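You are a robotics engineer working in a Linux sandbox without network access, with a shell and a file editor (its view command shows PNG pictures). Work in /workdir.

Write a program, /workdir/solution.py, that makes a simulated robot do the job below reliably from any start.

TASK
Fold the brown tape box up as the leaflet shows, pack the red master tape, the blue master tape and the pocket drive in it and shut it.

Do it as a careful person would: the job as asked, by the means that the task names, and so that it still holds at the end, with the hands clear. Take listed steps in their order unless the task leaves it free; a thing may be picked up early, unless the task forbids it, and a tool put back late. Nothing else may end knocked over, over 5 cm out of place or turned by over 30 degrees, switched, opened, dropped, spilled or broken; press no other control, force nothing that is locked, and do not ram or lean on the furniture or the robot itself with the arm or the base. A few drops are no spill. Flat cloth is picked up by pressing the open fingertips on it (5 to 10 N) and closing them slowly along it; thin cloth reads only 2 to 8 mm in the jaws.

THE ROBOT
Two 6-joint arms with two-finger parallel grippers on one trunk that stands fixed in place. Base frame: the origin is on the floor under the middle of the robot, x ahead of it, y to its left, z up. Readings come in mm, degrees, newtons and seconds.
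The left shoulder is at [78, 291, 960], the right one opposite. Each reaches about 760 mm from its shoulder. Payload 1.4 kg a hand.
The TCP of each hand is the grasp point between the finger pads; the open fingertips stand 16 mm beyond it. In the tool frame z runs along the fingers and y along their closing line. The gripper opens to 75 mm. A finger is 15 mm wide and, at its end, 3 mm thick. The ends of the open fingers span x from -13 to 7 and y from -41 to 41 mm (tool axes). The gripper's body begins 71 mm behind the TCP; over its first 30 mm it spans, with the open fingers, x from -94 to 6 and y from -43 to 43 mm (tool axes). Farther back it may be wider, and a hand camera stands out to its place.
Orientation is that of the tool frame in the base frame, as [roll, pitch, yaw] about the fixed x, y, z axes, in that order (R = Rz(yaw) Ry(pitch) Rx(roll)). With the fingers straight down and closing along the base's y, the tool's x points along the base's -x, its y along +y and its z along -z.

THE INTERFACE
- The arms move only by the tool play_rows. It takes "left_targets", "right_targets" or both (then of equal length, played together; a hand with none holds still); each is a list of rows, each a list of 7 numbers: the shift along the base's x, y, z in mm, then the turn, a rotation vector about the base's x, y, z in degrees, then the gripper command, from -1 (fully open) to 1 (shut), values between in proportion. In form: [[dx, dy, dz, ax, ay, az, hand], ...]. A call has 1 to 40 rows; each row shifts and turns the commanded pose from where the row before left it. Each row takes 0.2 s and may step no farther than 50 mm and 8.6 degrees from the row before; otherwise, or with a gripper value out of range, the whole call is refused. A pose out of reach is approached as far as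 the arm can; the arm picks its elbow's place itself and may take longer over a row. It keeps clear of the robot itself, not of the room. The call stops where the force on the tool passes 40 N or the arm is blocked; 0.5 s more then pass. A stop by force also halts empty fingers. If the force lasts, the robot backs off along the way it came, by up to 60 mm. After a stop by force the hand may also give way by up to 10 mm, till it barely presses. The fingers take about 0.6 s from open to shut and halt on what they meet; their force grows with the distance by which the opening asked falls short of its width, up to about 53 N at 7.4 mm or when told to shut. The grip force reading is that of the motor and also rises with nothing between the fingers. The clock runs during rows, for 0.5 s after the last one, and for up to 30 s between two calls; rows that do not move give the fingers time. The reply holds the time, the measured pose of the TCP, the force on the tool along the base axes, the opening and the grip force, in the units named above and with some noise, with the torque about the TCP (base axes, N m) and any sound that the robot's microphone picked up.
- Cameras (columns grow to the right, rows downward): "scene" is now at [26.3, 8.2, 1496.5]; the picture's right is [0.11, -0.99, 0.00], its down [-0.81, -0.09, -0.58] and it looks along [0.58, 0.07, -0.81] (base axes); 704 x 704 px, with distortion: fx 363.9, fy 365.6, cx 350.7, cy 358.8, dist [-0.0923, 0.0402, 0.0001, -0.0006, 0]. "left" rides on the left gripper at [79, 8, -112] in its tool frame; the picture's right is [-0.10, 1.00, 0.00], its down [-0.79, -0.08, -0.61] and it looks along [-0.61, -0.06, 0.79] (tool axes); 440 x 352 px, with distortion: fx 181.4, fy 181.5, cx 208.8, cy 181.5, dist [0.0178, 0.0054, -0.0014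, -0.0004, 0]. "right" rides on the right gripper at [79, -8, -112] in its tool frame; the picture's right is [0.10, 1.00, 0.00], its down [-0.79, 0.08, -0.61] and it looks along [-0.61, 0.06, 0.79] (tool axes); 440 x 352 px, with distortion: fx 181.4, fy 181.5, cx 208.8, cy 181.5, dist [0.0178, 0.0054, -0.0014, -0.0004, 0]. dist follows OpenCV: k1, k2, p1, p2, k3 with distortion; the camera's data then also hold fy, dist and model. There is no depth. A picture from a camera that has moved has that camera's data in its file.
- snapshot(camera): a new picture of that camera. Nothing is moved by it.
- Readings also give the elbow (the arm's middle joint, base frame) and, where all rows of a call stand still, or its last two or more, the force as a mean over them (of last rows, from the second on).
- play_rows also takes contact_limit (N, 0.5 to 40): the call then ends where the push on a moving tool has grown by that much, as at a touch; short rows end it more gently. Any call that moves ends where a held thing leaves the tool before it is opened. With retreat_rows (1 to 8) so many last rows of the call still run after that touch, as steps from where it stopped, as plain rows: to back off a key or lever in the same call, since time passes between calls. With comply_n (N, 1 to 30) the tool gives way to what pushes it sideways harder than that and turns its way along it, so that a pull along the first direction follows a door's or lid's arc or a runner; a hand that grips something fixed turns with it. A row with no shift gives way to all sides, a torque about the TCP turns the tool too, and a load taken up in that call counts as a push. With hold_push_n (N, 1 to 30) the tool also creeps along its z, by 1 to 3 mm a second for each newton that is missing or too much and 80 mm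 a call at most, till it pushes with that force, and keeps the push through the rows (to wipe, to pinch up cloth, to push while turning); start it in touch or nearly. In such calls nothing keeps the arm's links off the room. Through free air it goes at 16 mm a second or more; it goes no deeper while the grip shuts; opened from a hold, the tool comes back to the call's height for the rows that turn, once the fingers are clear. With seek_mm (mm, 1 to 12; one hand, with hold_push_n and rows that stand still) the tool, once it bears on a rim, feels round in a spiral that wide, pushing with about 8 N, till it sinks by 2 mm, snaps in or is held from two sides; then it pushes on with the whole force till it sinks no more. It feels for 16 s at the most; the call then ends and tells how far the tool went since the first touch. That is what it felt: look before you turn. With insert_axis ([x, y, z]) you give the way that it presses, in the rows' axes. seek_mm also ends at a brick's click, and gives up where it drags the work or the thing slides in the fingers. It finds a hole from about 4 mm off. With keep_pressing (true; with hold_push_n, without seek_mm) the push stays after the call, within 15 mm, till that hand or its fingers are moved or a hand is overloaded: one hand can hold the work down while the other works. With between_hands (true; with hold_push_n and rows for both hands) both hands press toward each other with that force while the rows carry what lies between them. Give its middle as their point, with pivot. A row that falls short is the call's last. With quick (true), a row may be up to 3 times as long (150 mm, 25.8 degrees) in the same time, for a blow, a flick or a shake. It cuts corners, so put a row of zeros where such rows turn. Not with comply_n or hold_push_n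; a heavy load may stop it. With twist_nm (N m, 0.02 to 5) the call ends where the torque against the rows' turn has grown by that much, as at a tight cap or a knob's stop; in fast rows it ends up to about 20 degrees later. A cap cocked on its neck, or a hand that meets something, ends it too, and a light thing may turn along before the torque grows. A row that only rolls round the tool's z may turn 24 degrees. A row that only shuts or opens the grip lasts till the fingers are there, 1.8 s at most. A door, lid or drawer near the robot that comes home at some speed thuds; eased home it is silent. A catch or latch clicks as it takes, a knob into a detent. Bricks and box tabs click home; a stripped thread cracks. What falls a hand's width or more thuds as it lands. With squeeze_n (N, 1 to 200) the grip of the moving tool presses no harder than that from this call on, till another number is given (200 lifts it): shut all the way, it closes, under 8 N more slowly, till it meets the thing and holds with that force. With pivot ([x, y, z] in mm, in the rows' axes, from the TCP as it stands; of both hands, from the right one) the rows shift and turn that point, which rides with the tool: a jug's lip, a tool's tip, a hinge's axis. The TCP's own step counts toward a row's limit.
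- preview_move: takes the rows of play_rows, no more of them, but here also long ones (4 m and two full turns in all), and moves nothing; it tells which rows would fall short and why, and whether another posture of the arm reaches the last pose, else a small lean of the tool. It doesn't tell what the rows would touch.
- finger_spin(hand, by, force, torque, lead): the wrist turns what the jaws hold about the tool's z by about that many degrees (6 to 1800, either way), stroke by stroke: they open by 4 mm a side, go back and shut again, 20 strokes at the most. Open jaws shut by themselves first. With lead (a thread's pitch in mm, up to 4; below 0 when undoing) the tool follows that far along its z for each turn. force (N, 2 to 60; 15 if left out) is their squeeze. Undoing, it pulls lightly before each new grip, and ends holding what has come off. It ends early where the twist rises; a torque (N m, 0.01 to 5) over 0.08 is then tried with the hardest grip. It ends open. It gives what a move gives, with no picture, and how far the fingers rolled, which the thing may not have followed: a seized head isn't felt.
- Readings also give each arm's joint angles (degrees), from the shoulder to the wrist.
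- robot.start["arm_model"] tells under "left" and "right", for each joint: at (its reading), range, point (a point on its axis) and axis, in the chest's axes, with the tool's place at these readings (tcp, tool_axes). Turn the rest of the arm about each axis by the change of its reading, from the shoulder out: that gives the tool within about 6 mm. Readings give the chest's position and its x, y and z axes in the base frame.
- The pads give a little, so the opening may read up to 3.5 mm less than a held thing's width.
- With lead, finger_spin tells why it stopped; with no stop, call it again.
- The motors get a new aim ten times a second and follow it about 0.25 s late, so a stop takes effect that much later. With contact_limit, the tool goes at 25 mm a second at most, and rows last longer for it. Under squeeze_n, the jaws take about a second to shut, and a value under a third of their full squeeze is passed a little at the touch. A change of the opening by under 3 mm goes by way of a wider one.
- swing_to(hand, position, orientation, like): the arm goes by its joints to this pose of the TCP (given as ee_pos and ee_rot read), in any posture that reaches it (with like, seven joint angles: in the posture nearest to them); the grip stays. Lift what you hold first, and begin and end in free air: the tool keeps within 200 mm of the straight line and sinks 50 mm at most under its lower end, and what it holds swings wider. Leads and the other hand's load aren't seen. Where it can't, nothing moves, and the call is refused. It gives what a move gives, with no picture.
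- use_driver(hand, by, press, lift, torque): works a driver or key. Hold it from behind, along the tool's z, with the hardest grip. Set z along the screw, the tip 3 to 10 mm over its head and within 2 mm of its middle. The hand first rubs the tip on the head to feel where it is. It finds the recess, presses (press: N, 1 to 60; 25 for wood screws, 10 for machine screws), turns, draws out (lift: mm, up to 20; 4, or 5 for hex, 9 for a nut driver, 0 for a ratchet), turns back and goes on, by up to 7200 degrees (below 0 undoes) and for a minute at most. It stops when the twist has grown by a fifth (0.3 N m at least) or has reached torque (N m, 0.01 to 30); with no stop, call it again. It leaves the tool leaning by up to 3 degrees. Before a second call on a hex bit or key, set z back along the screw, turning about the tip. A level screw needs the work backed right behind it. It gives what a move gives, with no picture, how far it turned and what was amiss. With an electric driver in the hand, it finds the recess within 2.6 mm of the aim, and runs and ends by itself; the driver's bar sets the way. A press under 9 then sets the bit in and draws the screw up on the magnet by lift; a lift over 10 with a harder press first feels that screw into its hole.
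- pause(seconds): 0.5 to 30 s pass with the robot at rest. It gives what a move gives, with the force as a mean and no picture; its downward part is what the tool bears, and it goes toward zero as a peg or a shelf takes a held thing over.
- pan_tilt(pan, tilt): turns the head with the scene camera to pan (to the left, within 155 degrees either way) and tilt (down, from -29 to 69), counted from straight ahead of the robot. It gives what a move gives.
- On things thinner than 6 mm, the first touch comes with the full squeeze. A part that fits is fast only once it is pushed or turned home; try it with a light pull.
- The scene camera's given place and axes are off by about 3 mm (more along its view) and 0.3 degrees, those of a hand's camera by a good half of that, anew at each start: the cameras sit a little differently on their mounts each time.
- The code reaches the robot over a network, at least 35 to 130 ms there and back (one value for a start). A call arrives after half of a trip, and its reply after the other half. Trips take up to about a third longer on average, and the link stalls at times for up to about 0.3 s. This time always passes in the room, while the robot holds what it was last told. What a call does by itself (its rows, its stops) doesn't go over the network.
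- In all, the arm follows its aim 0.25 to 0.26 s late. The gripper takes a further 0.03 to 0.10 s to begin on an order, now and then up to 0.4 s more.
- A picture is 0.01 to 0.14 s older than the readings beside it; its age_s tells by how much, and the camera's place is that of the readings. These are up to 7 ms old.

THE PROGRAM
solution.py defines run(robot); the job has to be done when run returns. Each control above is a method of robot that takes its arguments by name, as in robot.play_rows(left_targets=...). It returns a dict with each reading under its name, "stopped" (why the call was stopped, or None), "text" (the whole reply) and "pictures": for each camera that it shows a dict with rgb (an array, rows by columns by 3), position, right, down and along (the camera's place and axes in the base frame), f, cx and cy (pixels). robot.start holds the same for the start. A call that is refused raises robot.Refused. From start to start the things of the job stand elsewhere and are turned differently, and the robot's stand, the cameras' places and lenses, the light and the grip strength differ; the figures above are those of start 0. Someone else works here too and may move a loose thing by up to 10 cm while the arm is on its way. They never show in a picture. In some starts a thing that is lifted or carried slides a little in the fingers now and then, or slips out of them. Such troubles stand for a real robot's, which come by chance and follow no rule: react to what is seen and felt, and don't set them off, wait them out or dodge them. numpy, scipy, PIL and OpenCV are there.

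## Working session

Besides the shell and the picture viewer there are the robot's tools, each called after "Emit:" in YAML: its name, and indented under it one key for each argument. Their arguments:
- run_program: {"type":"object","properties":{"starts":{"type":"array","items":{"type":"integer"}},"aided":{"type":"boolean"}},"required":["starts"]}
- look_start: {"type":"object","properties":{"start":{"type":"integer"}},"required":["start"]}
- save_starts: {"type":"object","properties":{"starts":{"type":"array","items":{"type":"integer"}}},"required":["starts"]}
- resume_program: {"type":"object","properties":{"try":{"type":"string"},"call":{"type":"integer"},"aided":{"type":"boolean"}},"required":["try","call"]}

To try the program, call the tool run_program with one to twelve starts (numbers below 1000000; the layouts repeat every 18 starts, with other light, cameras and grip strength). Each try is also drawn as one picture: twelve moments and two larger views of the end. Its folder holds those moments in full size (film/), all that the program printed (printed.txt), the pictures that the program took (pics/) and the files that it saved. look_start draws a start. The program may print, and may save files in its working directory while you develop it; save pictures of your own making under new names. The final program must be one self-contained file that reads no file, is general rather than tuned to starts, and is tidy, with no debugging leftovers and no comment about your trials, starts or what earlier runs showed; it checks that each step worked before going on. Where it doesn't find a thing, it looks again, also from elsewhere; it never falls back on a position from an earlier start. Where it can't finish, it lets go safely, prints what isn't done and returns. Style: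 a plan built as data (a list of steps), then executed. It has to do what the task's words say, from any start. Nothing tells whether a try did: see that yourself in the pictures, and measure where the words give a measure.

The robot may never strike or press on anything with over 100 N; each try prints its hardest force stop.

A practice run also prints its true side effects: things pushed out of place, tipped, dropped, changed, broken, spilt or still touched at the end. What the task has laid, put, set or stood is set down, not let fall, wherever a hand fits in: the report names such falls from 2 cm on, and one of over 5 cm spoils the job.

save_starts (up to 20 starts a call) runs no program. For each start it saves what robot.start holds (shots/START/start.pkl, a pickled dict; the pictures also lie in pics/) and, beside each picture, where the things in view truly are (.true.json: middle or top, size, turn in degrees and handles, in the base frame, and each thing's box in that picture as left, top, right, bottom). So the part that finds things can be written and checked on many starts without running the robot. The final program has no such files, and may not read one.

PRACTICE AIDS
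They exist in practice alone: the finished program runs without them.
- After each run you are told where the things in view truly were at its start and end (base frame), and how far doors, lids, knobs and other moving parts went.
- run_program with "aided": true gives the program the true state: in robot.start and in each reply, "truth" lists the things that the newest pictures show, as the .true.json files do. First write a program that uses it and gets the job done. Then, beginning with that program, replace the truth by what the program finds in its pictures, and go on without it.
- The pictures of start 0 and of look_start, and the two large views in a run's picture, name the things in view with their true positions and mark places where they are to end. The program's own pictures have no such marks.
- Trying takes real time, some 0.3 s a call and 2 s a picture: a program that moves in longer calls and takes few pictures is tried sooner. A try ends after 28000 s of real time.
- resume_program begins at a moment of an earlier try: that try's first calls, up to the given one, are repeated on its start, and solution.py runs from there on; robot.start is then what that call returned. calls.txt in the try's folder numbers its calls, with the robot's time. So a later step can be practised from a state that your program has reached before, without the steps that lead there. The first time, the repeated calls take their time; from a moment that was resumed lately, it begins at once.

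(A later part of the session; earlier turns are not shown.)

```bash
cd /workdir; cat src/p6_fold.py
```

```text
# ---------------------------------------------------------------- folding panels up

PUSH, SEAT, LOW, STEEP = 20.0, 13.0, 20.0, 52.0
# For each panel: a place on its crease, its width, the hand's spin, and the hand's greatest leans in lifting it and in pressing it over.
PINCHES = {"far side": ((91.5, 10, 0), 51.5, -90, (53, 48)), "near side": ((-91.5, -10, 180), 51.5, -90, (53, 48)),
           "far wing": ((86.5, 255, 0), 43.5, -90, (53, 35)), "near wing": ((-86.5, 255, 180), 43.5, -90, (43, 35)),
           "flap": ((-20, 331, 90), 40.0, 0, (53, 35))}


def rest_angle(bend):
    """The angle to which a crease springs back."""
    return 0.63 * (bend - 14)


class Pinch:
    """Folds a panel with one hand: one fingertip presses the card inside the crease, the other takes the panel's edge."""

    def __init__(self, job, crease):
        self.job, self.rig, self.hand, self.crease, self.bias, self.slips = job, job.rig, "left", crease, 0.0, 0
        self.spot, self.span, self.spin, self.leans = PINCHES[crease]

    def goal(self, inset, tilt, width, order, push=0.0, inward=0.0, outer=0.0, height=0.0, box=None, **timing):
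        """The inner fingertip stands inset from the crease; the hand leans inward by tilt."""
        box = box or self.job.box
        frame, upright = box.child(*self.spot), box.axes @ rz(self.spin) @ DOWN
        out, along = frame.axes[:, 0], frame.axes[:, 1]
        tips = [fingertip(side * np.sign(upright[:, 1] @ out), width) for side in (-1, 1)]
        return Goal(frame.at(-inset, 0, height), turn(-tilt * along) @ upright, order, tips[0],
                    [(tips[0], -push * Z - inward * out), (tips[1], -outer * Z)], **timing)

    def lookout(self, angle):
        """From where the hand's camera tells best how steep the panel stands."""
        return self.goal(15 if angle < STEEP else 60, 0, OPEN, OPEN, height=72)

    def lean(self, box, steep=False):
        """How far the hand can lean in a stroke on a low or a steep panel with the box at a place; 0 if it cannot work there."""
        can = lambda inset, tilt, width, push: self.rig.exerts(self.hand, self.goal(inset, tilt, width, width, push, box=box))
        if not all(can(inset, -3, OPEN, push) for inset in (19, 50) for push in (0, PUSH)):
            return 0.0
        return next((tilt for tilt in np.arange(self.leans[steep], 26, -2.0)
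                     if (steep or can(21, tilt, 50, 12)) and can(50, tilt if steep else min(tilt, 35), 30, PUSH + 2)), 0.0)

    def station(self):
        """The pose of the box for this panel, far enough from the robot's body to leave some room for slipping."""
        poses = [self.job.station(self.crease) + shift * X for shift in range(0, 61, 4)]
        return next((pose for pose in poses if self.lean(on_table(pose - 14 * X))), poses[0])

    def well_placed(self, station):
        box = self.job.box
        on_desk = min(box.child(*self.spot).origin[0] - 4, box.at(0, 70)[0] - 30) > self.job.desk_edge
        near = np.all(np.abs(box.origin[:2] - station[:2]) < (50, 75))
        return on_desk and near and self.lean(box) >= max(27, self.lean(on_table(station)) - 6)

    def width_for(self, inset, bend, tilt):
        """The opening at which the outer finger holds the panel at an angle, by its edge or, farther on, by its face."""
        if bend <= 90 + tilt:
            return self.span * cosd(bend - tilt) + inset * cosd(tilt) + 1.5 * sind(bend - 2 * tilt)
        return (inset * sind(bend) + 1.5 * cosd(bend) + 1.5) / sind(bend - tilt)

    def stroke(self, angle, final):
        """Bends a panel on from the angle at which it stands; gives the angles at which it may stand afterwards."""
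        inset = min(22 + angle / 2, self.span + 2, OPEN - 6 - self.span * cosd(angle) - 6 * np.clip((angle - 15) / 30, 0, 1))
        inset = min(inset, 20.0) if angle < LOW else inset
        tilt = self.lean(self.job.box, bool(angle >= STEEP))
        self.seat(inset, 4.0 * (angle < 8))
        outcomes = (self.pry if angle < LOW else self.lift if angle < STEEP else self.press_over)(angle, inset, tilt, final)
        self.leave(inset if angle >= LOW else 8.0)
        return outcomes

    def seat(self, inset, outer):
        """Stands the inner fingertip on the card; where it lands amiss, it is raised and aimed anew."""
        rig, hand, crease = self.rig, self.hand, self.job.box.child(*self.spot)
        at = lambda height, push=0.0, **more: self.goal(inset + self.bias, -3, OPEN, OPEN, push, height=height, **more)
        rig.aim(hand, at(72), at(28, pace=16.0), at(14, pace=7.0), squeeze=200)
        for tries_left in (2, 1, 0):
            rig.go(hand, at(0, pace=5.0), at(0, SEAT, outer=outer, rows=3))
            miss = crease.local(rig.where(hand, at(0).point))[0] + inset
            self.seated = (round(miss), round(self.bias), 2 - tries_left)  # DEV
            if abs(miss) < 3.5 or not tries_left:
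                return
            rig.go(hand, at(0, rows=2), at(16, pace=8.0))
            self.bias = np.clip(self.bias + 0.8 * miss, -9, 9)
            rig.go(hand, at(14, rows=2))

    def pry(self, angle, inset, tilt, _):
        """Pinches a flat panel's edge and raises it by leaning the hand; after each slip the fingertips bear on harder."""
        rig, hand, reach, order = self.rig, self.hand, self.span * cosd(angle) - 2, 24.0
        push, inward = PUSH + min(6, 1.5 * self.slips), min(6.5, 3.5 + self.slips)
        shut = self.goal(inset, -3, inset + reach, order, push - 3, inward - 2, 3.0 * (angle < 8))
        rig.goal[hand] = rig.goal[hand].but(opening=order)
        rig.go(hand, shut.but(rows=3), shut.but(rows=1), squeeze=10)
        slack = np.clip(rig.width(hand) - reach, 0, 26)
        inset = -self.job.box.child(*self.spot).local(rig.where(hand, self.goal(0, 0, rig.width(hand), order).point))[0]
        trace = ['%.0f/%.0f' % (slack, inset)]  # DEV

        def leaning(lean):
            late = np.interp(lean, (24, 45), (0, 1))
            return self.goal(inset - 0.6 * late * slack, lean, reach + (1 - late) * slack, order,
                             push + late * (12 - push), inward * (1 - 0.7 * late), pace=6.8)
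        for leans, squeeze in (((-3, 7, 16), 12), ((24, (24 + tilt) / 2, tilt, tilt, tilt), 14)):
            rig.go(hand, *map(leaning, leans), squeeze=squeeze)
            trace.append('w%.0f F%s a%.0f' % (rig.width(hand), rig.force(hand).round().astype(int), REC.truth.get(self.crease, {}).get('now', 0)))  # DEV
            held = rig.width(hand) > order + 6
            if not held:
                break
        if held:
            rig.go(hand, leaning(tilt).but(rows=10))
        self.slips += not held
        say('  pry from %.0f tilt %.0f:' % (angle, tilt), *trace, self.seated, REC.angles())  # DEV
        rig.goal[hand] = self.goal(inset - 0.6 * slack, leans[-1], rig.width(hand), rig.width(hand), 10)
        return rest_angle(tilt + angle + 6) + vec(0, -8, 8) if held else vec(angle + 4, angle + 14)

    def lift(self, angle, inset, tilt, final):
        """Squeezes a slanting panel's edge lightly and raises it by leaning the hand; the jaws follow it as it comes up."""
        rig, hand, way = self.rig, self.hand, []
        order = max(6.0, self.width_for(inset, min(final, 148), tilt))
        shut = self.goal(inset, -3, inset + self.span * cosd(angle), order, SEAT, 1)
        rig.goal[hand] = rig.goal[hand].but(opening=order)
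        rig.go(hand, shut.but(rows=3), shut.but(rows=1), squeeze=11)
        w0 = rig.width(hand)  # DEV
        for lean in np.linspace(-3, tilt, 2 + int(tilt / 8)):
            bend = lean + np.degrees(np.arcsin(min(0.96, sind(angle) + inset / self.span * sind(lean))))
            way.append(self.goal(inset, lean, self.width_for(inset, bend, lean), order, np.interp(lean, (10, 40), (18, 12)), 1, pace=6.8))
        rig.go(hand, way[0].but(rows=2), *way[1:], way[-1].but(rows=3), squeeze=11)
        rig.go(hand, way[-1].but(rows=10))
        rig.goal[hand] = self.goal(inset, tilt, rig.width(hand), rig.width(hand), 10)
        say('  lift from %.0f tilt %.0f: w %.0f>%.0f' % (angle, tilt, w0, rig.width(hand)), self.seated, REC.angles())  # DEV
        if rig.width(hand) > order + 6:
            bend = tilt + max(10, np.degrees(np.arccos(min(1, (rig.width(hand) + 4) / self.span))))
            return 0.6 * (bend - 13) + vec(0, -8, 8)
        return vec(angle + 4, angle + 14, 72)

    def press_over(self, angle, inset, tilt, final):
        """Pushes a steep panel over to final degrees with the outer finger."""
        rig, hand, way = self.rig, self.hand, []
        for bend in np.r_[np.linspace(angle + 10, 75 + tilt, 5), np.linspace(min(final, 90 + tilt), final, 4)]:
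            lean = np.clip(bend - 65, 0, tilt)
            width = min(OPEN, self.width_for(inset, bend, lean))
            way.append(self.goal(inset, lean, width, width - 1, PUSH - 1, 4.5, pace=7.0))
        rig.go(hand, *way, squeeze=16)
        rig.go(hand, way[-1].but(rows=20))
        say('  over from %.0f tilt %.0f w %.0f/%.0f' % (angle, tilt, rig.width(hand), way[-1].opening), self.seated, rig.force(hand).round(), REC.angles())  # DEV
        rest = max(angle, rest_angle(final - 5))
        return np.linspace(rest, angle, 1 + int(np.ceil((rest - angle) / 10)))

    def leave(self, inset):
        """Opens the jaws as the hand comes upright, so that the panel springs back freely."""
        tilt = np.degrees(np.arccos(-self.rig.goal[self.hand].axes[2, 2]))
        self.rig.go(self.hand, self.goal(inset, tilt / 2, OPEN, OPEN, 6.0, rows=6, pace=11.0),
                    self.goal(inset, 0, OPEN, OPEN, rows=2, pace=14.0), self.goal(inset, -3, OPEN, OPEN, height=9),
                    self.goal(inset, -3, OPEN, OPEN, height=72), squeeze=200)


def bend_ears_back(job, side):
    """A side that is pressed over brings its ears down on the blank, which bends them back a little."""
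    for name in EARS:
        if PANELS[name][0] == side:
            job.eyes.folded(name, -6, 5.0)


def fold_panel(job, crease, target, final):
    """Bends a panel over, stroke by stroke and in the end to final degrees, until it stays at an angle when let go."""
    pinch, eyes = Pinch(job, crease), job.eyes
    station, full_strokes = pinch.station(), 0
    for _ in range(24):
        bring_box(job, station, lambda: pinch.well_placed(station))
        if crease not in job.guesses[0]:
            job.guesses = [{crease: max(0.0, eyes.angle(crease))}]
        lookout = job.guesses[0][crease]
        job.approach(pinch.hand, lambda: pinch.lookout(lookout), from_above=True)
        angle = max(0.0, eyes.angle(crease))
        if angle >= target - 3 * max(0, full_strokes - 1):
            return
        if pinch.lean(job.box):
            try:
                outcomes = pinch.stroke(angle, final + 3 * min(2, full_strokes))
                full_strokes += angle >= STEEP
                if angle >= STEEP:
                    bend_ears_back(job, crease)
            except Stopped as error:
                say('  stopped', str(error)[20:70], REC.angles())  # DEV
                outcomes = np.arange(angle, 92, 10.0)
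            job.expect(*[{crease: outcome} for outcome in outcomes])
    raise Trouble("the %s does not stay up" % crease)


# For each ear: the signs of its x and y, how far it is turned, and the least angle at which it has to stay.
EARS = {"far back ear": (1, 1, 173, 85), "near back ear": (-1, 1, 165, 85), "far front ear": (1, -1, 152, 76), "near front ear": (-1, -1, 152, 76)}


def fold_ears(job):
    """Turns the ears in, one hand holding the blank down, and once more those that spring back too far."""
    for more, leeway in ((0, 0), (6, 0), (6, 8), (0, 8)):
        names = [name for name, (*_, least) in EARS.items() if job.eyes.angle(name) < least - leeway]
        say('  ears', {SHORT[name]: round(job.eyes.angle(name)) for name in EARS}, REC.angles())  # DEV
        if not names:
            return
        bring_box(job, job.station("walls"))
        hold_down(job, "right", -190, 17, 42)
        for name in names:
            side, end, target, _ = EARS[name]
            fold_ear(job, name, side, end, target + more)
        lift_off(job.rig, "right", 50)
        job.overview()
    raise Trouble("the ears do not stay in")


def fold_ear(job, crease, side, end, target):
    """Grips an ear and turns it round its crease; side and end are the signs of its x and y."""
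    rig, hand = job.rig, "left"
    sense, arm = side * end, 46.0 if side > 0 or end > 0 else 34.0

    def goal(angle, opening, height=28.0):
        place = vec(side * 92, end * 93.5, height) + rz(sense * angle) @ Y * end * arm
        return Goal(job.box.at(*place), job.box.axes @ rz(sense * (angle - 90)) @ DOWN, opening, pace=16.0)
    start, rest = job.eyes.angle(crease) - 4, min(91, rest_angle(target))
    first = next((angle for angle in np.arange(start, 95, 3.0) if rig.reaches(hand, goal(angle, 0))), None)
    if first is None:
        raise Trouble("the %s is out of reach" % crease)
    wide = min(OPEN, 44 + 1.6 * (first - start))
    job.approach(hand, lambda: goal(first, wide, 72))
    job.expect(*[{crease: angle} for angle in np.arange(rest, min(start, 0) - 26, -12.0)])
    rig.go(hand, goal(first, wide, 72), goal(first, wide))
    for way in ([goal(first, 0).but(rows=3), goal(first, 0).but(rows=2)],
                [*[goal(angle, 0) for angle in np.linspace(first, target, 15)], goal(target, 0).but(rows=14)]):
        rig.go(hand, *way)
        say('  ear %.0f %.0f' % (start, first), rig.width(hand), REC.angles())  # DEV
        if rig.width(hand) < 0.8:
            raise Trouble("the %s is not in the jaws" % crease)
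    rig.go(hand, *[goal(angle, 0) for angle in np.linspace(target, rest + 4, 5)[1:]], goal(rest, 26).but(rows=2), goal(rest, 26, 72).but(pace=25.0))
    job.guesses = [{}]
    job.eyes.folded(crease, rest, 5.0)


# ---------------------------------------------------------------- the front wall

FLEX = 0.3      # mm that a fingertip gives way for each newton, unseen by the readings


def follow(job, hand, goals, gain=0.15, most=8.0, sideways=1.0, near=7.0):
    """Goes through goals one call at a time and adds force where the hand lags behind."""
    rig, extra = job.rig, np.zeros(3)
    for goal in goals:
        for _ in range(3):
            rig.go(hand, goal.but(force=goal.force + extra))
            lag = (goal.place + FLEX * (goal.force + extra) - rig.where(hand, goal.point)) * vec(sideways, sideways, 1)
            tell(job, hand, 'f%s' % (job.box.axes.T @ extra)[1:].round())  # DEV
            extra = np.clip(extra + gain * lag, -most, most)
            if np.linalg.norm(lag) < near:
                break


WALL_TOP = vec(-10, -97, 52.5)
FRONT_LOCKED = {"front wall": 90, "wall top": 82, "inner wall": 98, "near front ear": 90, "far front ear": 90}
FRONT_SPRUNG = [{"front wall": wall, "wall top": top, "inner wall": inner}
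                for wall, top, inner in ((51, 45, 50), (51, 34, 72), (51, 45, 10), (51, 5, 5), (68, 22, 3), (30, 5, 5), (28, 10, 72))]


def is_locked(job):
    return all(job.eyes.angle(crease) > FRONT_LOCKED[crease] - 16 for crease in ("front wall", "wall top", "inner wall"))


def fold_front(job):
    """Stands the front wall up and rolls the inner wall down over the ears until its tabs lock."""
    rig, eyes, clicks = job.rig, job.eyes, job.rig.clicks
    if not is_locked(job):
        bring_box(job, job.station("walls"))
        wall, bent = eyes.angle("front wall"), eyes.angle("wall top") + eyes.angle("inner wall")
        if wall < 15:
            raise_front(job)
        hold_square(job)
        if bent > 78:
            catch_front(job, wall)
        else:
            bent = max(0.0, bent) * (wall >= 15)
            stand_front(job, wall, bent)
        if bent > 78 or bend_over(job, bent):
            lock_front(job)
        leave_front(rig)
        rig.go("left", rig.goal["left"].eased())
        rig.go("left", rig.goal["left"].but(opening=OPEN, rows=2), squeeze=200)
        lift_off(rig, "left", 70)
        job.overview()
        if not is_locked(job):
            raise Trouble("the inner wall did not lock")
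    if rig.clicks < clicks + 2:
        press_front(job)
    for crease in ("wall top", "inner wall"):
        eyes.pin(crease, FRONT_LOCKED[crease])


def hold_square(job):
    """One left fingertip holds the base down while the other finger holds the near side upright, as a stop for the front wall."""
    def goal(height, width, push=0.0, **timing):
        axes = job.box.axes @ rx(-18) @ rz(-90) @ DOWN
        inner = fingertip(np.sign(axes[:, 1] @ job.box.axes[:, 0]), width)
        return Goal(job.box.at(-35, 45, height), axes, width, inner, [(inner, -push * Z)], **timing)
    job.approach("left", lambda: goal(72, OPEN))
    job.rig.go("left", goal(72, OPEN), goal(12, OPEN, pace=16.0), goal(1, OPEN, pace=6.0), goal(1, OPEN, 22, rows=4))
    job.rig.go("left", goal(1, 58, 22, rows=4).but(opening=46), goal(1, 58, 22, rows=3).but(opening=46), squeeze=8)
    tell(job, 'left', 'square')  # DEV


def raise_front(job):
    """The left hand lifts the box by an ear so that the right one gets under the inner wall."""
    rig = job.rig
    grip = lambda height, opening, roll=0: Goal(job.box.at(-64, -95.5, height), job.box.axes @ ry(roll) @ DOWN, opening)
    under = lambda y, z: Goal(job.box.at(-10, y, z), job.box.axes @ rx(52) @ DOWN, 0, pace=16.0)
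    job.approach("right", lambda: under(-222, 60))
    job.approach("left", lambda: grip(72, 36))
    rig.move(left=[grip(28, 36), grip(28, 0).but(rows=3), grip(58, 0, 9).but(pace=10.0)], right=[under(-222, 9)])
    tell(job, 'left', 'lifted')  # DEV
    rig.go("right", under(-188, 12).but(pace=9.0))
    tell(job, 'right', 'under')  # DEV
    rig.go("left", grip(44, 0, 5).but(pace=8.0), grip(44, 30, 5).but(rows=2), grip(84, 30))
    job.eyes.folded("front wall", 4, 5.0)
    job.eyes.moved(spread=10.0)


def upright_from(angle):
    """The direction, in the box's frame, of a front wall that is raised by an angle."""
    return vec(0, -cosd(angle), sind(angle))


def pushing_front(job, wall, direction, lean, width, force, lever):
    """The inner fingertip on the inner wall, which points along direction, with the front wall at the angle wall."""
    point, normal = fingertip(1, width + 3), upright_from(direction + 90)
    top = vec(-10, -97, 1.5) + 51 * upright_from(wall) + 2.5 * upright_from(wall + min(90, 1.5 * (direction - wall)))
    return Goal(job.box.at(*(top + lever * upright_from(direction) - 3 * normal)), job.box.axes @ rx(lean) @ DOWN, width, point,
                [(point, force * job.box.axes @ normal)], pace=12.0)


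def stand_front(job, wall, bent):
    """Raises the front wall by the inner wall, which is bent from it by an angle."""
    stages = [pushing_front(job, angle, angle + bent, lean, width, 3, lever) for angle, lean, width, lever in
              ((8, 52, 0, 34), (20, 52, 0, 32), (32, 48, 0, 30), (44, 42, 0, 28), (56, 35, 10, 26), (68, 35, 30, 25), (80, 35, 50, 24))
              if angle > wall - 14]
    if wall >= 15:
        outside = stages[0].eased().but(place=stages[0].place - 55 * job.box.axes[:, 1], pace=20.0)
        job.approach("right", lambda: outside.but(place=outside.place + 40 * Z), height=100.0)
        job.rig.go("right", outside)
    job.expect(FRONT_LOCKED, *FRONT_SPRUNG)
    job.rig.go("right", *stages)
    follow(job, "right", [pushing_front(job, 90, 90 + bent, 35, 62, 4.0, 24)], 0.3, sideways=0.0, near=3.5)


def bend_over(job, bent):
    """Cranks the inner wall over the ears, pushing square to it wherever it has got to; says whether it lies level.

    The fingertip stays close to the wall's top, or else the inner crease gives way first and the tabs end too high.
    At the end it slides out toward the tabs. The first push, against the ears, tells where the wall truly stands.
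    """
    rig, box = job.rig, job.box
    tip = lambda: box.local(rig.where("right", rig.goal["right"].point))
    rig.go("right", rig.goal["right"].but(force=rig.goal["right"].force + 2 * box.axes @ upright_from(180 + bent), rows=3))
    rise = tip()[2] - WALL_TOP[2]
    error = np.clip(tip()[1] - WALL_TOP[1] - (rise * sind(bent + 5) - 4) / cosd(bent + 5), -12, 12)
    hinge, moment, outward, last = WALL_TOP + error * Y, 170.0, 0.0, 0.0
    job.eyes.state[POSE][:2] += 0.7 * error * box.axes[:2, 1]
    say('  hinge error %.0f' % error)  # DEV
    for _ in range(18):
        _, y, z = tip() - hinge
        radius, angle = np.hypot(y, z), atan2d(z, -y) % 360
        direction = angle + np.degrees(4 / radius)
        tell(job, 'right', 'd%.0f r%.0f m%.0f o%.0f' % (direction, radius, moment, outward))  # DEV
        if direction > 180 and radius > 31:
            return True
        wanted = np.interp(direction, (160, 180), (26, 37))
        moment, last = moment + 35 * (direction < min(last + 4, 180)), direction
        outward = np.clip(0.5 * outward + 0.3 * (wanted - radius), -2, 7)
        push = min(moment / radius, np.interp(direction, (170, 185), (12, 7)))
        width = np.interp(direction, (112, 188), (62, 52))
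        point = fingertip(1, width + 3)
        place = hinge + (radius + np.clip(wanted - radius, -4, 8)) * upright_from(min(angle + 13, 183))
        force = push * upright_from(direction + 95) + outward * upright_from(direction + 5)
        rig.go("right", Goal(box.at(*place), box.axes @ rx(np.interp(direction, (90, 180), (35, 9))) @ DOWN, width, point,
                             [(point, box.axes @ force)], pace=8.0, rows=2))
    return False


def catch_front(job, wall):
    """Pushes a front wall that has sprung back upright again with the outer finger, the other one over the inner wall."""
    def pushing(angle, force, lift=0.0):
        outer, normal = fingertip(-1, 58), vec(0, sind(angle), cosd(angle))
        place = vec(-10, -97 - 39 * cosd(angle) - lift, 1.5 + 39 * sind(angle) + lift) - 2 * normal
        return Goal(job.box.at(*place), job.box.axes @ rx(np.interp(angle, (50, 90), (48, 22))) @ DOWN, 58, outer,
                    [(outer, force * job.box.axes @ normal)], pace=12.0)
    job.approach("right", lambda: pushing(wall, 0, 40), height=100.0)
    job.expect(FRONT_LOCKED, *FRONT_SPRUNG)
    job.rig.go("right", pushing(wall, 0, 40), pushing(wall - 8, 0))
    follow(job, "right", [pushing(angle, 6) for angle in np.linspace(wall, 90, 4)[1:]], sideways=0.5)


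def lock_front(job):
    """Presses the inner wall down, then shuts the jaws on both walls and rocks them until the tabs drop into their slots."""
    rig, box = job.rig, job.box

    def closing(width, height, push, lean):
        outer, inner = fingertip(-1, width), fingertip(1, width)
        return Goal(box.at(-10, -99, height), box.axes @ rx(lean) @ DOWN, width, outer, [(inner, -push * Z), (outer, 2 * box.axes @ Y)], pace=8.0)
    follow(job, "right", [closing(*stage) for stage in ((44, 38, 8, 8), (35, 24, 8, 5), (28, 14, 5, 2), (20, 10, 3, 0))], sideways=0.0)
    shut, clicks = closing(9, 10, 0, 0).but(opening=0), rig.clicks
    for _ in range(4):
        rig.go("right", shut.but(rows=3), shut.but(rows=5), squeeze=200)
        tell(job, 'right', 'shut')  # DEV
        if rig.clicks > clicks or rig.width("right") > 25:
            break
        for lean in (-6, -12, 6):
            rig.go("right", closing(9, 10, 0, lean).but(opening=0, force=-8 * Z, rows=4), squeeze=24)
    rig.go("right", shut.but(rows=3), squeeze=10)


def leave_front(rig):
    loose = rig.goal["right"].eased().about(TIP)
    loose = loose.but(opening=max(26, loose.opening))
    rig.go("right", loose, loose.but(place=vec(*loose.place[:2], TABLE + 118), pace=25.0, rows=1), squeeze=200)
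    tell(JOB, 'right', 'off')  # DEV


def press_front(job):
    """Presses the inner wall home with the flank of the shut fingers."""
    goal = lambda height: Goal(job.box.at(-10, -81, height), job.box.axes @ rx(48) @ DOWN, 0)
    job.approach("right", lambda: goal(80))
    job.rig.go("right", goal(80), goal(58).but(pace=10.0), goal(48).but(pace=5.0), goal(48).but(force=job.box.axes @ vec(0, -4, -24), rows=5))
    tell(job, 'right', 'top')  # DEV
    lift_off(job.rig, "right", 35)
    job.expect(FRONT_LOCKED, *FRONT_SPRUNG)
    job.overview()
    if not is_locked(job):
        raise Trouble("the inner wall did not lock")
```

```bash
cd /workdir; cat src/p7_items.py src/p8_lid.py src/p9_plan.py src/zz_dev.py
```

```text
# ---------------------------------------------------------------- the things to pack

GRIP_HEIGHT = 6.0
SPARE_SPOTS = [vec(x, y) for x in range(300, 470, 20) for y in range(-230, -500, -20)]
DRAGS = [length * vec(cosd(way), sind(way)) for length in (35, 60, 90, 125) for way in range(0, 360, 15)]
PAD_SIDE = -200.0       # behind the mat and to the right of this y the desk bears a raised pad


def grasp_of(job, pose):
    """The grasp from above that the right hand can take of a thing at a pose, if any."""
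    x, y, yaw = pose
    grasps = [Goal(vec(x, y, TABLE + GRIP_HEIGHT), rz(wrap(yaw, 180) + spin) @ DOWN, OPEN) for spin in (0, -180, 180)]
    return next((goal for goal in grasps if x > 265 and job.rig.reaches("right", goal, 8)), None)


def crowding(job, name, spot):
    """By how much a thing at a spot would come too near the blank, the other things, the desk's edge and the pad."""
    outside = vec(job.desk_edge + MAT_DEPTH - 8 - spot[0], spot[1] - PAD_SIDE)
    pad = np.linalg.norm(np.maximum(outside, 0)) + 2 * min(outside.max(), 0)
    lacks = [55 - gap_to_box(job, spot), 2 * (job.desk_edge + 65 - spot[0]), 55 - pad]
    lacks += [112 - np.linalg.norm(spot - pose[:2]) for other, pose in job.items.items() if other != name and other not in job.packed]
    return np.maximum(lacks, 0).sum()


def spare_spot(job, name):
    """A free place on the desk, well within the right hand's reach."""
    return min(SPARE_SPOTS, key=lambda spot: crowding(job, name, spot) + max(0, 80 - gap_to_box(job, spot))
               + 0.08 * np.linalg.norm(spot - job.items[name][:2]))


def gap_to_box(job, spot):
    """How far a spot lies outside the flat blank."""
    x, y, _ = job.box.local(vec(*spot[:2], TABLE))
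    return min(np.hypot(max(abs(x) - half, 0), max(front - y, y - 371, 0)) for half, front in ((143, -154), (93, -208)))


def in_the_way(job, name):
    x, y, _ = job.items[name]
    return gap_to_box(job, (x, y)) < 62 or not grasp_of(job, job.items[name]) or (y > -175 and abs(x - job.station("walls")[0]) < 215)


def sight(job, name, goal):
    """Hovers over a thing and looks; says whether it lies where it was taken to be. In doubt the head's camera decides."""
    hover, expected = goal.but(place=vec(*goal.place[:2], TABLE + 75)), job.items[name]
    job.rig.travel(right=hover)
    view = job.eyes.take("right")
    score, found = job.eyes.refine(view, name, expected, 32.0)
    check_item(job, view, name, score, found)  # DEV
    if score > (0.33 if alike(found, expected, 15) else 0.58):
        job.items[name] = found
        return alike(found, expected, 20)
    job.find_items()
    job.rig.travel(right=hover)
    return alike(job.items[name], expected, 8)


def alike(pose, other, reach):
    return np.linalg.norm(pose[:2] - other[:2]) < reach and abs(wrap(pose[2] - other[2], 180)) < 1.6 * reach


def touching(job, spot, height=THICK, elbow=15):
    """The right hand's shut fingertips over a spot of the desk."""
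    place = vec(*spot[:2], TABLE + height)
    return Goal(place, ry(12) @ DOWN, 0) if spot[0] < 300 else fingertips_on(job.rig, "right", place, elbow)


def drag_cost(job, name, shift):
    crowded = [crowding(job, name, job.items[name][:2] + share * shift) for share in np.linspace(0.2, 1, 5)]
    return max(crowded) + np.mean(crowded) + 0.1 * np.linalg.norm(shift)


def drag_item(job, name):
    """Presses a fingertip on a thing and drags it to where it can be grasped, or toward there."""
    pose = job.items[name]

    def short(shift):
        spot = pose[:2] + shift
        within = all(grasp_of(job, pose + np.append(shift + more * unit(shift), turned)) for more, turned in ((-14, -6), (-14, 6), (22, 0)))
        return 0 if within else max(5, np.linalg.norm(spot - shoulder("right")[:2]) - 485, 295 - spot[0])
    useful = [shift for shift in DRAGS if short(shift) <= max(0, short(vec(0, 0)) - 45)] or DRAGS
    shift = min(useful, key=lambda shift: 2 * short(shift) + drag_cost(job, name, shift))
    slide_item(job, name, touching(job, pose[:2] - 11 * unit(shift)), shift, 15.0)


def hook_item(job, name):
    """Draws a thing in by its far edge with the slanting finger, since the outstretched arm presses too lightly to drag it.

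    The stroke is so short that a finger that slips stays on top of the thing.
    """
    pose = job.items[name]
    inward = atan2d(*(shoulder("right") - pose)[1::-1])
    way = min((vec(cosd(inward + off), sind(inward + off)) for off in (0, -12, 12)), key=lambda way: round(drag_cost(job, name, 45 * way)))
    half = 0.5 / np.max(np.abs(way @ rz(pose[2])[:2, :2]) / ITEMS[name])
    starts = [touching(job, pose[:2] - back * way, THICK - 3, 4) for back in np.arange(half + 12, 0, -3)]
    start = next((goal for goal in starts if job.rig.reaches("right", goal, 4)), starts[-1])
    say('  hook half %.0f back %.0f lean %.0f' % (half, np.linalg.norm(start.place[:2] - pose[:2]), np.degrees(np.arccos(-start.axes[2, 2]))))  # DEV
    slide_item(job, name, start, way * (np.linalg.norm(start.place[:2] - pose[:2]) + half - 18), 7.0)


def slide_item(job, name, start, shift, push):
    job.rig.go("right", start.but(place=start.place + 35 * Z, rows=3))
    say('  drag', name, job.items[name].round(), shift.round())  # DEV
    slide(job.rig, "right", start, vec(*shift, 0), push, 0.45)
    job.items[name] = job.items[name] + vec(*shift, 0)
    job.find_items()
    say('  dragged', name, job.items[name].round(), [(t['centre'], t['yaw'], t['tilt']) for t in REC.items if np.hypot(*(job.items[name][:2] - t['centre'][:2])) < 60])  # DEV


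def draw_in(job, name):
    """Brings a thing that is too far or too near to be grasped some way into reach."""
    if sight(job, name, touching(job, job.items[name]).but(opening=OPEN)):
        far = np.linalg.norm(job.items[name][:2] - shoulder("right")[:2]) > 640
        (hook_item if far else drag_item)(job, name)


def pick_up(job, name):
    """Grasps a thing and lifts it a little; says whether that was done."""
    rig, grasp = job.rig, grasp_of(job, job.items[name])
    if grasp is None:
        draw_in(job, name)
        return False
    grasp = sight(job, name, grasp) and grasp_of(job, job.items[name])
    if not grasp:
        return False
    rig.aim("right", grasp.but(place=grasp.place + 36 * Z), grasp.but(place=grasp.place + 20 * Z, pace=8.0))
    rig.go("right", grasp.but(pace=8.0), grasp.but(rows=1))
    shut = grasp.but(opening=0)
    rig.go("right", shut, shut.but(rows=4))
    tell(job, 'right', 'grasp')  # DEV
    if abs(rig.width("right") - ITEMS[name][1] + 1) > 5:
        job.misled[name] += [job.items[name]] * (rig.width("right") < 10)
        rig.go("right", grasp.but(rows=3), grasp.but(place=grasp.place + 40 * Z))
        job.find_items()
        return False
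    rig.carrying = name
    rig.go("right", shut.but(place=grasp.place + 24 * Z, pace=10.0))
    return True


def carry(job, name, goal):
    """Carries the thing that is held low over the desk, in case it slips, but well clear of the box and the other things."""
    way = np.linspace(job.rig.where("right")[:2], goal.place[:2], 12)
    crosses = any(np.linalg.norm(way - pose[:2], axis=1).min() < 105 for other, pose in job.items.items() if other != name)
    job.rig.travel(74.0 if gap_to_box(job, way[0]) == 0 else 48.0 if crosses else 30.0, right=goal)


def set_down(job, name, goal):
    """Lowers the thing that is held until it rests, and lets go; if it hangs askew, a light grip lets it settle."""
    rig, loose = job.rig, goal.but(opening=ITEMS[name][1] + 7)
    short = lambda: rig.where("right")[2] - goal.place[2]
    if rig.width("right") < 30:
        raise Trouble("the %s slipped out of the hand" % name)
    rig.go("right", goal.but(place=goal.place + 10 * Z, pace=14.0), goal.but(pace=6.0), goal.but(force=-1.0 * Z, rows=2))
    tell(job, 'right', 'put')  # DEV
    if 7 < short() < 32:
        rig.go("right", goal.but(force=-2.0 * Z, rows=8), squeeze=3)
        tell(job, 'right', 'settled')  # DEV
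    if short() > 15:
        raise Trouble("the %s came down on something" % name)
    rig.carrying = None
    rig.go("right", loose.but(rows=3), loose.but(place=goal.place + 66 * Z, pace=14.0), squeeze=200)


def put_aside(job, name):
    goal = Goal(vec(*spare_spot(job, name), TABLE + GRIP_HEIGHT), DOWN, 0)
    carry(job, name, goal.but(place=goal.place + 24 * Z))
    set_down(job, name, goal)
    job.items[name] = vec(*goal.place[:2], 0)
    job.find_items()


def clear_desk(job):
    """Puts the things that lie on the blank, or where it will be worked on, aside."""
    job.find_items()
    for _ in range(16):
        if job.rig.carrying:
            put_aside(job, job.rig.carrying)
        names = [name for name in ITEMS if in_the_way(job, name)]
        if not names:
            return
        pick_up(job, min(names, key=lambda name: job.items[name][0]))
    raise Trouble("the things could not be put aside")


def lies_at(job, name, pose):
    """Whether a thing shows at a pose, to the right hand's camera or else to the head's."""
    view = job.eyes.take("right")
    score, found = job.eyes.refine(view, name, pose, 24.0)
    check_item(job, view, name, score, found)  # DEV
    return score > 0.33 or job.eyes.refine(job.overview(), name, pose, 24.0)[0] > 0.25


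def pack(job, name, x, y, spin):
    """Lays a thing at its place in the box; one that is still in the hand from a failed attempt is grasped anew."""
    rig = job.rig
    if rig.carrying:
        job.find_items()
        put_aside(job, name)
    bring_box(job, job.station("packing"))
    job.find_items()
    if not any(pick_up(job, name) for _ in range(8)):
        raise Trouble("the %s could not be picked up" % name)
    put = lambda y, height: Goal(job.box.at(x, y, height), job.box.axes @ rz(spin) @ DOWN, 0)
    if job.box.local(rig.where("right"))[1] < -150:
        carry(job, name, put(-190, 30))
    job.approach("right", lambda: put(y, 74), height=74.0)
    rig.go("right", put(y, 74))
    set_down(job, name, put(y, CARD + GRIP_HEIGHT))
    job.eyes.moved(spread=2.0)
    job.items[name] = vec(*put(y, 0).place[:2], job.eyes.pose[2] + spin)
    if not lies_at(job, name, job.items[name]):
        raise Trouble("the %s is not to be seen in the box" % name)
    job.packed.append(name)
    say('  packed', name, [np.r_[(rz(-REC.truth['']['yaw']) @ (vec(*t['centre']) - REC.truth['']['centre'])), wrap(t['yaw'] - REC.truth['']['yaw'], 180)].round() for t in REC.items] if REC.truth else '')  # DEV


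# ---------------------------------------------------------------- the lid

LID_SHUT = {"back wall": 90, "lid": 90, "flap": 90}
LID_SPRUNG = [{"back wall": wall, "lid": lid, "flap": 66} for wall, lid in ((88, 76), (86, 58), (68, 52), (50, 46), (50, 12), (12, 0))]
LOW_HINGE, TOP_HINGE = (96, 1.5), (96, 52.5)


def on_lid(box, hinge, lever, angle, lean, force=0.0, **timing):
    """The shut left fingertips on the outside of the lid, which points along an angle from a hinge."""
    along, normal = vec(0, cosd(angle), sind(angle)), vec(0, -sind(angle), cosd(angle))
    return Goal(box.at(*(vec(-10, *hinge) + lever * along - 4 * normal)), box.axes @ rx(-lean) @ DOWN, 0, TIP,
                [(TIP, force * box.axes @ normal)], **{"pace": 20.0, **timing})


def shoehorn(box, lean, force=3.0, back=0.0, opening=40.0, **timing):
    """The right hand's inner finger laid over the front wall, as a ramp for the flap; back draws it out along its length."""
    pad = fingertip(1, opening) - 8 * Z
    axes = box.axes @ rx(lean) @ DOWN
    return Goal(box.at(0, -89.5, 54) - back * axes[:, 2], axes, opening, pad, [(pad, force * box.axes @ vec(0, -0.35, -0.94))], **timing)


def shut_lid(job):
    """Swings the lid over, leads the flap in behind the front wall and presses the lid home."""
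    rig, eyes = job.rig, job.eyes
    if eyes.angle("lid") < 83:
        station = job.station("lid")
        bring_box(job, station, lambda: eyes.angle("lid") > 30 and np.all(np.abs(eyes.pose - station) < (35, 35, 12)))
        if eyes.angle("back wall") + eyes.angle("lid") < 120:
            raise_lid(job)
        else:
            reach_lid(job)
        tuck_lid(job)
        job.overview()
        keep(job, eyes.take('scene'), tag='lid')  # DEV
    if eyes.angle("lid") < 83 or eyes.angle("back wall") < 82:
        raise Trouble("the lid does not stay shut")


def raise_lid(job):
    """The right hand holds the front wall while the left one gets behind the lid and pushes it up."""
    rig, eyes = job.rig, job.eyes
    clamp = lambda height, opening: Goal(job.box.at(0, -94, height), job.box.axes @ DOWN, opening, pace=16.0)
    job.approach("right", lambda: clamp(75, 30))
    rig.go("right", clamp(75, 30), clamp(32, 30), clamp(32, 0).but(rows=3), clamp(32, 0).but(force=-6 * Z, rows=3), squeeze=16)
    tell(job, 'right', 'clamp')  # DEV
    wall, slope = eyes.angle("back wall"), eyes.angle("back wall") + eyes.angle("lid")
    if slope < 25:
        lift_lid(job)
        box = job.box
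        way = [on_lid(box, LOW_HINGE, *stage) for stage in ((287, 32, 25), (266, 7, 46), (205, 8, 60))]
    else:
        start = max(8, min(wall, slope) - 25)
        job.approach("left", lambda: on_lid(job.box, LOW_HINGE, 275, start, 42), height=300.0)
        job.expect(LID_SHUT, *LID_SPRUNG)
        box = job.box
        way = [on_lid(box, LOW_HINGE, 200, start, 55)]
    rig.go("left", *way)
    tell(job, 'left', 'under')  # DEV
    rig.go("left", *[on_lid(box, LOW_HINGE, 205, angle, lean, 1) for angle, lean in ((20, 60), (35, 60), (50, 55), (65, 50), (80, 45), (92, 40))
                     if angle > slope - 40], on_lid(box, TOP_HINGE, 155, 105, 35, 1.5), on_lid(box, TOP_HINGE, 152, 118, 30, 1.5))
    tell(job, 'left', '118')  # DEV
    rig.go("right", clamp(32, 30).but(rows=3), shoehorn(box, 10, 0, -8).but(place=box.at(0, -85, 54), pace=10.0), shoehorn(box, 30, 1, pace=14.0), squeeze=200)


def lift_lid(job):
    """Lifts the flat lid by its flap, so that it stays a little off the desk."""
    flap = job.eyes.angle("flap")

    def by_flap(angle, opening, out=16.0):
        place = vec(-20, *LOW_HINGE) + rx(angle) @ vec(0, 235 + out * cosd(flap), out * sind(flap))
        return Goal(job.box.at(*place), job.box.axes @ rx(angle + flap - 90) @ DOWN, opening, pace=20.0)
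    job.approach("left", lambda: by_flap(0, 44, 70))
    job.expect(LID_SHUT, *LID_SPRUNG)
    job.rig.go("left", by_flap(0, 44, 70), by_flap(0, 44), by_flap(0, 0).but(rows=3), *[by_flap(angle, 0) for angle in (10, 20, 30, 42, 55)],
               by_flap(55, 0).but(rows=12))
    tell(job, 'left', 'flap up')  # DEV
    job.rig.go("left", *[by_flap(angle, 0) for angle in (42, 30, 20)], by_flap(20, 40).but(rows=2), by_flap(20, 40, 65))
    tell(job, 'left', 'flap off')  # DEV


def reach_lid(job):
    """Brings both hands to a lid that has sprung back and stands over the box."""
    rig, slope = job.rig, job.eyes.angle("back wall") + job.eyes.angle("lid")
    job.approach("right", lambda: shoehorn(job.box, 55, 0, 45), height=100.0)
    rig.travel(260.0, left=on_lid(job.box, TOP_HINGE, 152, slope - 22, 25))
    job.expect(LID_SHUT, *LID_SPRUNG)
    rig.go("right", shoehorn(job.box, 55, 0, 45).but(place=shoehorn(job.box, 55, 0, 45).place + 5 * Z), shoehorn(job.box, 55, 0).but(place=job.box.at(0, -87, 58)))


def tuck_lid(job):
    rig, box = job.rig, job.box
    lid = lambda angle, force, **timing: on_lid(box, TOP_HINGE, 152, angle, 25, force, **timing)
    rig.go("right", shoehorn(box, 55, pace=14.0), shoehorn(box, 55, rows=2))
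    tell(job, 'right', 'horn')  # DEV
    slope = atan2d(*(box.local(rig.where("left")) - (0, *TOP_HINGE))[:0:-1])
    rig.go("left", *[lid(angle, 2.0, pace=14.0) for angle in np.linspace(min(slope, 150), 160, 5)[1:]], lid(160, 2.0, rows=2))
    tell(job, 'left', '160')  # DEV
    keep(job, job.eyes.take('right'), tag='lid')  # DEV
    rig.move(right=[shoehorn(box, 40, 5, pace=10.0), shoehorn(box, 24, 5, pace=10.0), shoehorn(box, 24, 5, rows=2)], left=[lid(160, 4.0, rows=2)])
    tell(job, 'right', 'swept')  # DEV
    keep(job, job.eyes.take('right'), tag='lid')  # DEV
    follow(job, "left", [lid(angle, force, pace=6.0) for angle, force in ((165, 5), (170, 7), (174, 9))], 0.3, sideways=0.0, near=6.0)
    tell(job, 'right', 'tucked')  # DEV
    keep(job, job.eyes.take('right'), tag='lid')  # DEV
    rig.go("right", shoehorn(box, 34, 2, pace=8.0), shoehorn(box, 40, 0, 14, pace=6.0), shoehorn(box, 45, 0, 60))
    tell(job, 'right', 'out')  # DEV
    rig.go("left", lid(178, 9, pace=6.0), lid(180, 14, rows=4), lid(180, 14, rows=10))
    tell(job, 'left', 'press')  # DEV
    lift_off(rig, "left", 60)
    tell(job, 'left', 'off')  # DEV
    keep(job, job.eyes.take('right'), tag='lid')  # DEV


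# ---------------------------------------------------------------- the plan

PLAN = [
    ("find the box", survey),
    ("put the things aside", clear_desk),
    ("fold up the far side", fold_panel, "far side", 82, 153),
    ("fold up the near side", fold_panel, "near side", 78, 153),
    ("fold in the ears", fold_ears),
    ("roll and lock the front wall", fold_front),
    ("fold up the far wing", fold_panel, "far wing", 84, 158),
    ("fold up the near wing", fold_panel, "near wing", 84, 158),
    ("fold up the flap", fold_panel, "flap", 60, 126),
    ("pack the red tape", pack, "red tape", 39, -36, 90),
    ("pack the blue tape", pack, "blue tape", -39, -36, 90),
    ("pack the pocket drive", pack, "pocket drive", -5, 47, 0),
    ("shut the lid", shut_lid),
]
ATTEMPTS = 6


def attempt(job, action, arguments):
    """Does one step; after a trouble it clears the hands, looks anew and tries again. Gives the last trouble, if any."""
    trouble = None
    for _ in range(ATTEMPTS):
        try:
            if trouble:
                job.rig.back_off()
                job.overview()
            action(job, *arguments)
            return None
        except (Trouble, job.rig.robot.Refused) as error:
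            trouble = error
            print("trouble:", error)
            say('TROUBLE', str(error)[:150], REC.angles())  # DEV
    return trouble


def run(robot):
    job = Job(robot)
    globals()['JOB'] = job  # DEV
    for index, (title, action, *arguments) in enumerate(PLAN):
        say('=====', title, 't=%.0f' % job.rig.reading['time'], REC.angles())  # DEV
        trouble = attempt(job, action, arguments)
        if trouble and GO_ON: continue  # DEV
        if trouble:
            job.rig.back_off()
            print("Not done: %s (%s)." % ("; ".join(step[0] for step in PLAN[index:]), trouble))
            return
    print("The box is folded, packed and shut.")


# ================================================================ DEV
import pickle, time, os, glob, traceback
np.set_printoptions(suppress=True, precision=1, linewidth=220)
CAL={'left':vec(0.04,0.14,0.42,2.73,0.65,1.93,0.03,0.23,0.31,22.4,.6,2.7),'right':vec(-0.15,-0.11,-0.79,1.62,0.16,1.13,0.03,0.25,0.72,8.9,.4,2.1)}
NAMES={'right side':'far side','left side':'near side','right front ear':'far front ear','left front ear':'near front ear','right back ear':'far back ear','left back ear':'near back ear','right lid wing':'far wing','left lid wing':'near wing','lid flap':'flap'}
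SHORT={'far side':'fS','near side':'nS','far front ear':'fFE','near front ear':'nFE','far back ear':'fBE','near back ear':'nBE','far wing':'fW','near wing':'nW','flap':'fl','front wall':'FW','wall top':'WT','inner wall':'IW','back wall':'BW','lid':'lid'}
class Rec:
    def __init__(s,r,n0=0):
        s._r=r; s.start=r.start; s.Refused=r.Refused; s.n0=n0; s.log=[('start',{},{k:v for k,v in r.start.items() if k!='pictures'})]; s.f=open('log.txt','w'); s.truth={}; s.told={}; s.views=[]; s.items=[]; s.fresh=set(); s.see(r.start)
    def see(s,o):
        T=o.get('truth') or []
        if T: s.fresh=set(); s.items=[t for t in T if 'box' not in t['name']] or s.items
        for t in T:
            n=t['name'].replace('brown tape box','').strip(); n=NAMES.get(n,n); s.truth[n]=t; s.fresh.add(n)
    def __getattr__(s,n):
        def f(**k):
            t0=time.time(); o=getattr(s._r,n)(**k); o['wall']=time.time()-t0; s.log.append((n,k,{a:b for a,b in o.items() if a!='pictures'})); s.see(o); return o
        return f
    def n(s): return s.n0+len(s.log)-1
    def p(s,*a): print('#%d'%s.n(),*a,file=s.f,flush=True)
    def save(s): s.p('wall %.0f'%sum(l[2].get('wall',0) for l in s.log),'sim',max(l[2].get('time') or 0 for l in s.log)); pickle.dump(s.log,open('log.pkl','wb')); DRY or [pickle.dump(s.views[i:i+20],open('views%02d.pkl'%(i//20),'wb')) for i in range(0,len(s.views),20)]
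    def angles(s):
        b=s.truth.get('')
        if not b or 'centre' not in b: return ''
        
        t='box(%d,%d,%d)%d/%d '%(*b['centre'][:2],b['centre'][2]-751,b['yaw'],b['tilt']);old,s.lastbox=s.__dict__.get('lastbox'),t
        return (t if t!=old else '')+' '.join('%s=%.0f'%(SHORT[k],t['now']) for k,t in s.truth.items() if k in SHORT and k in s.fresh and s.news(k,t))
    def news(s,k,t):
        if abs(t.get('now',0)-s.told.get(k,0))<1.5: return False
        s.told[k]=t.get('now',0);return True
REC=None
try: RUN=int(os.path.basename(os.getcwd())[:3]);START=int(os.getcwd().split('start')[-1])
except ValueError: RUN=START=0
def say(*a): REC.p(*a)
def tell(job,hand,tag='',frame=None):
    rig=job.rig;f=frame or job.box;g=rig.goal[hand]
    say(tag,hand[0],'want',f.local(g.place).round().astype(int),'is',f.local(rig.where(hand,g.point)).round().astype(int),'F',(f.axes.T@rig.force(hand)).round().astype(int),'w%.0f'%rig.width(hand),REC.angles(),[l[:60] for l in rig.reading['text'].split('\n') if not l.startswith(('left','right','time','chest','head','stop'))] or '')
AIMS=False;DRY=False;GO_ON=False;OVERRIDE=False;STOP=99
def keep(job,view,**k):
    if not DRY: REC.views.append(dict(n=REC.n(),cam=view.camera,pic=view.picture,joints=view.joints,openings=view.openings,laden=view.laden,state=job.eyes.state.copy(),cov=job.eyes.covariance.astype('f'),truth={n:t['now'] if 'now' in t else (t.get('centre'),t.get('yaw')) for n,t in REC.truth.items()},items=REC.items,**k))
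def check(job,view,found,guesses,tag=''):
    tag=tag or next(iter(guesses[0]),'');E=job.eyes;keep(job,view,found=found,tag=tag,guesses=guesses,prior=job.eyes.before);b=REC.truth.get('');L=getattr(E,'last',((0,0),0,0));txt=''
    if b:
        d=E.pose-vec(*b['centre'][:2],b['yaw']);bad={n:t['now'] for n,t in REC.truth.items() if n in SHORT and 'now' in t and n in REC.fresh and abs(E.angle(n)-t['now'])>(3 if n==tag else 9)}
        txt='d%s '%d+' '.join('%s:%.0f/%.0f'%(SHORT[n],E.angle(n),a) for n,a in bad.items())
        if OVERRIDE:
            for n,a in bad.items():
                if abs(E.angle(n)-a)>6 and (n!=tag or OVERRIDE>1): E.folded(n,a,2.)
            if OVERRIDE>1 and np.abs(d).max()>22: E.state[:3]-=d
    if (tag in CREASES and view.camera!='scene' and (not b or tag in bad)) or not found or (b and (set(bad)-{tag} or np.abs(d).max()>9)) or min(L[0])<.6: say('look',view.camera[0],'' if found else 'FAILED',tag,'%.0f'%E.angle(tag) if tag in CREASES else '','%.2f %.2f s%.0f n%d'%(*L[0],L[1],L[2]),txt)
def check_item(job,view,name,score,pose):
    keep(job,view,item=name,score=score,pose=pose);T=[t for t in REC.items if ('drive' in t['name'])==('drive' in name)];e=''
    if T: t=min(T,key=lambda t:np.hypot(*(pose[:2]-t['centre'][:2])));e=np.r_[pose[:2]-t['centre'][:2],wrap(pose[2]-t['yaw'],180)]
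    if view.camera!='scene' or score<.48 or (T and np.abs(e).max()>11): say('item',view.camera[0],name,'%.2f'%score,pose.round(),e)
def safe(f):
    def g(*a,**k):
        try: f(*a,**k)
        except Exception: say('HOOK',traceback.format_exc()[-200:])
    return g
check,check_item,tell=safe(check),safe(check_item),safe(tell)
real_run=run
def run(robot):
    global REC
    REC=Rec(robot);del PLAN[STOP:]
    try: real_run(REC)
    except Exception: say('Traceback '+traceback.format_exc()[-900:])
    finally: say('END',REC.angles());REC.save()
_doubt=Eyes.doubt
def doubt(self,*a): _doubt(self,*a);self.before=(self.state.copy(),self.covariance.astype('f'))
Eyes.doubt=doubt
```

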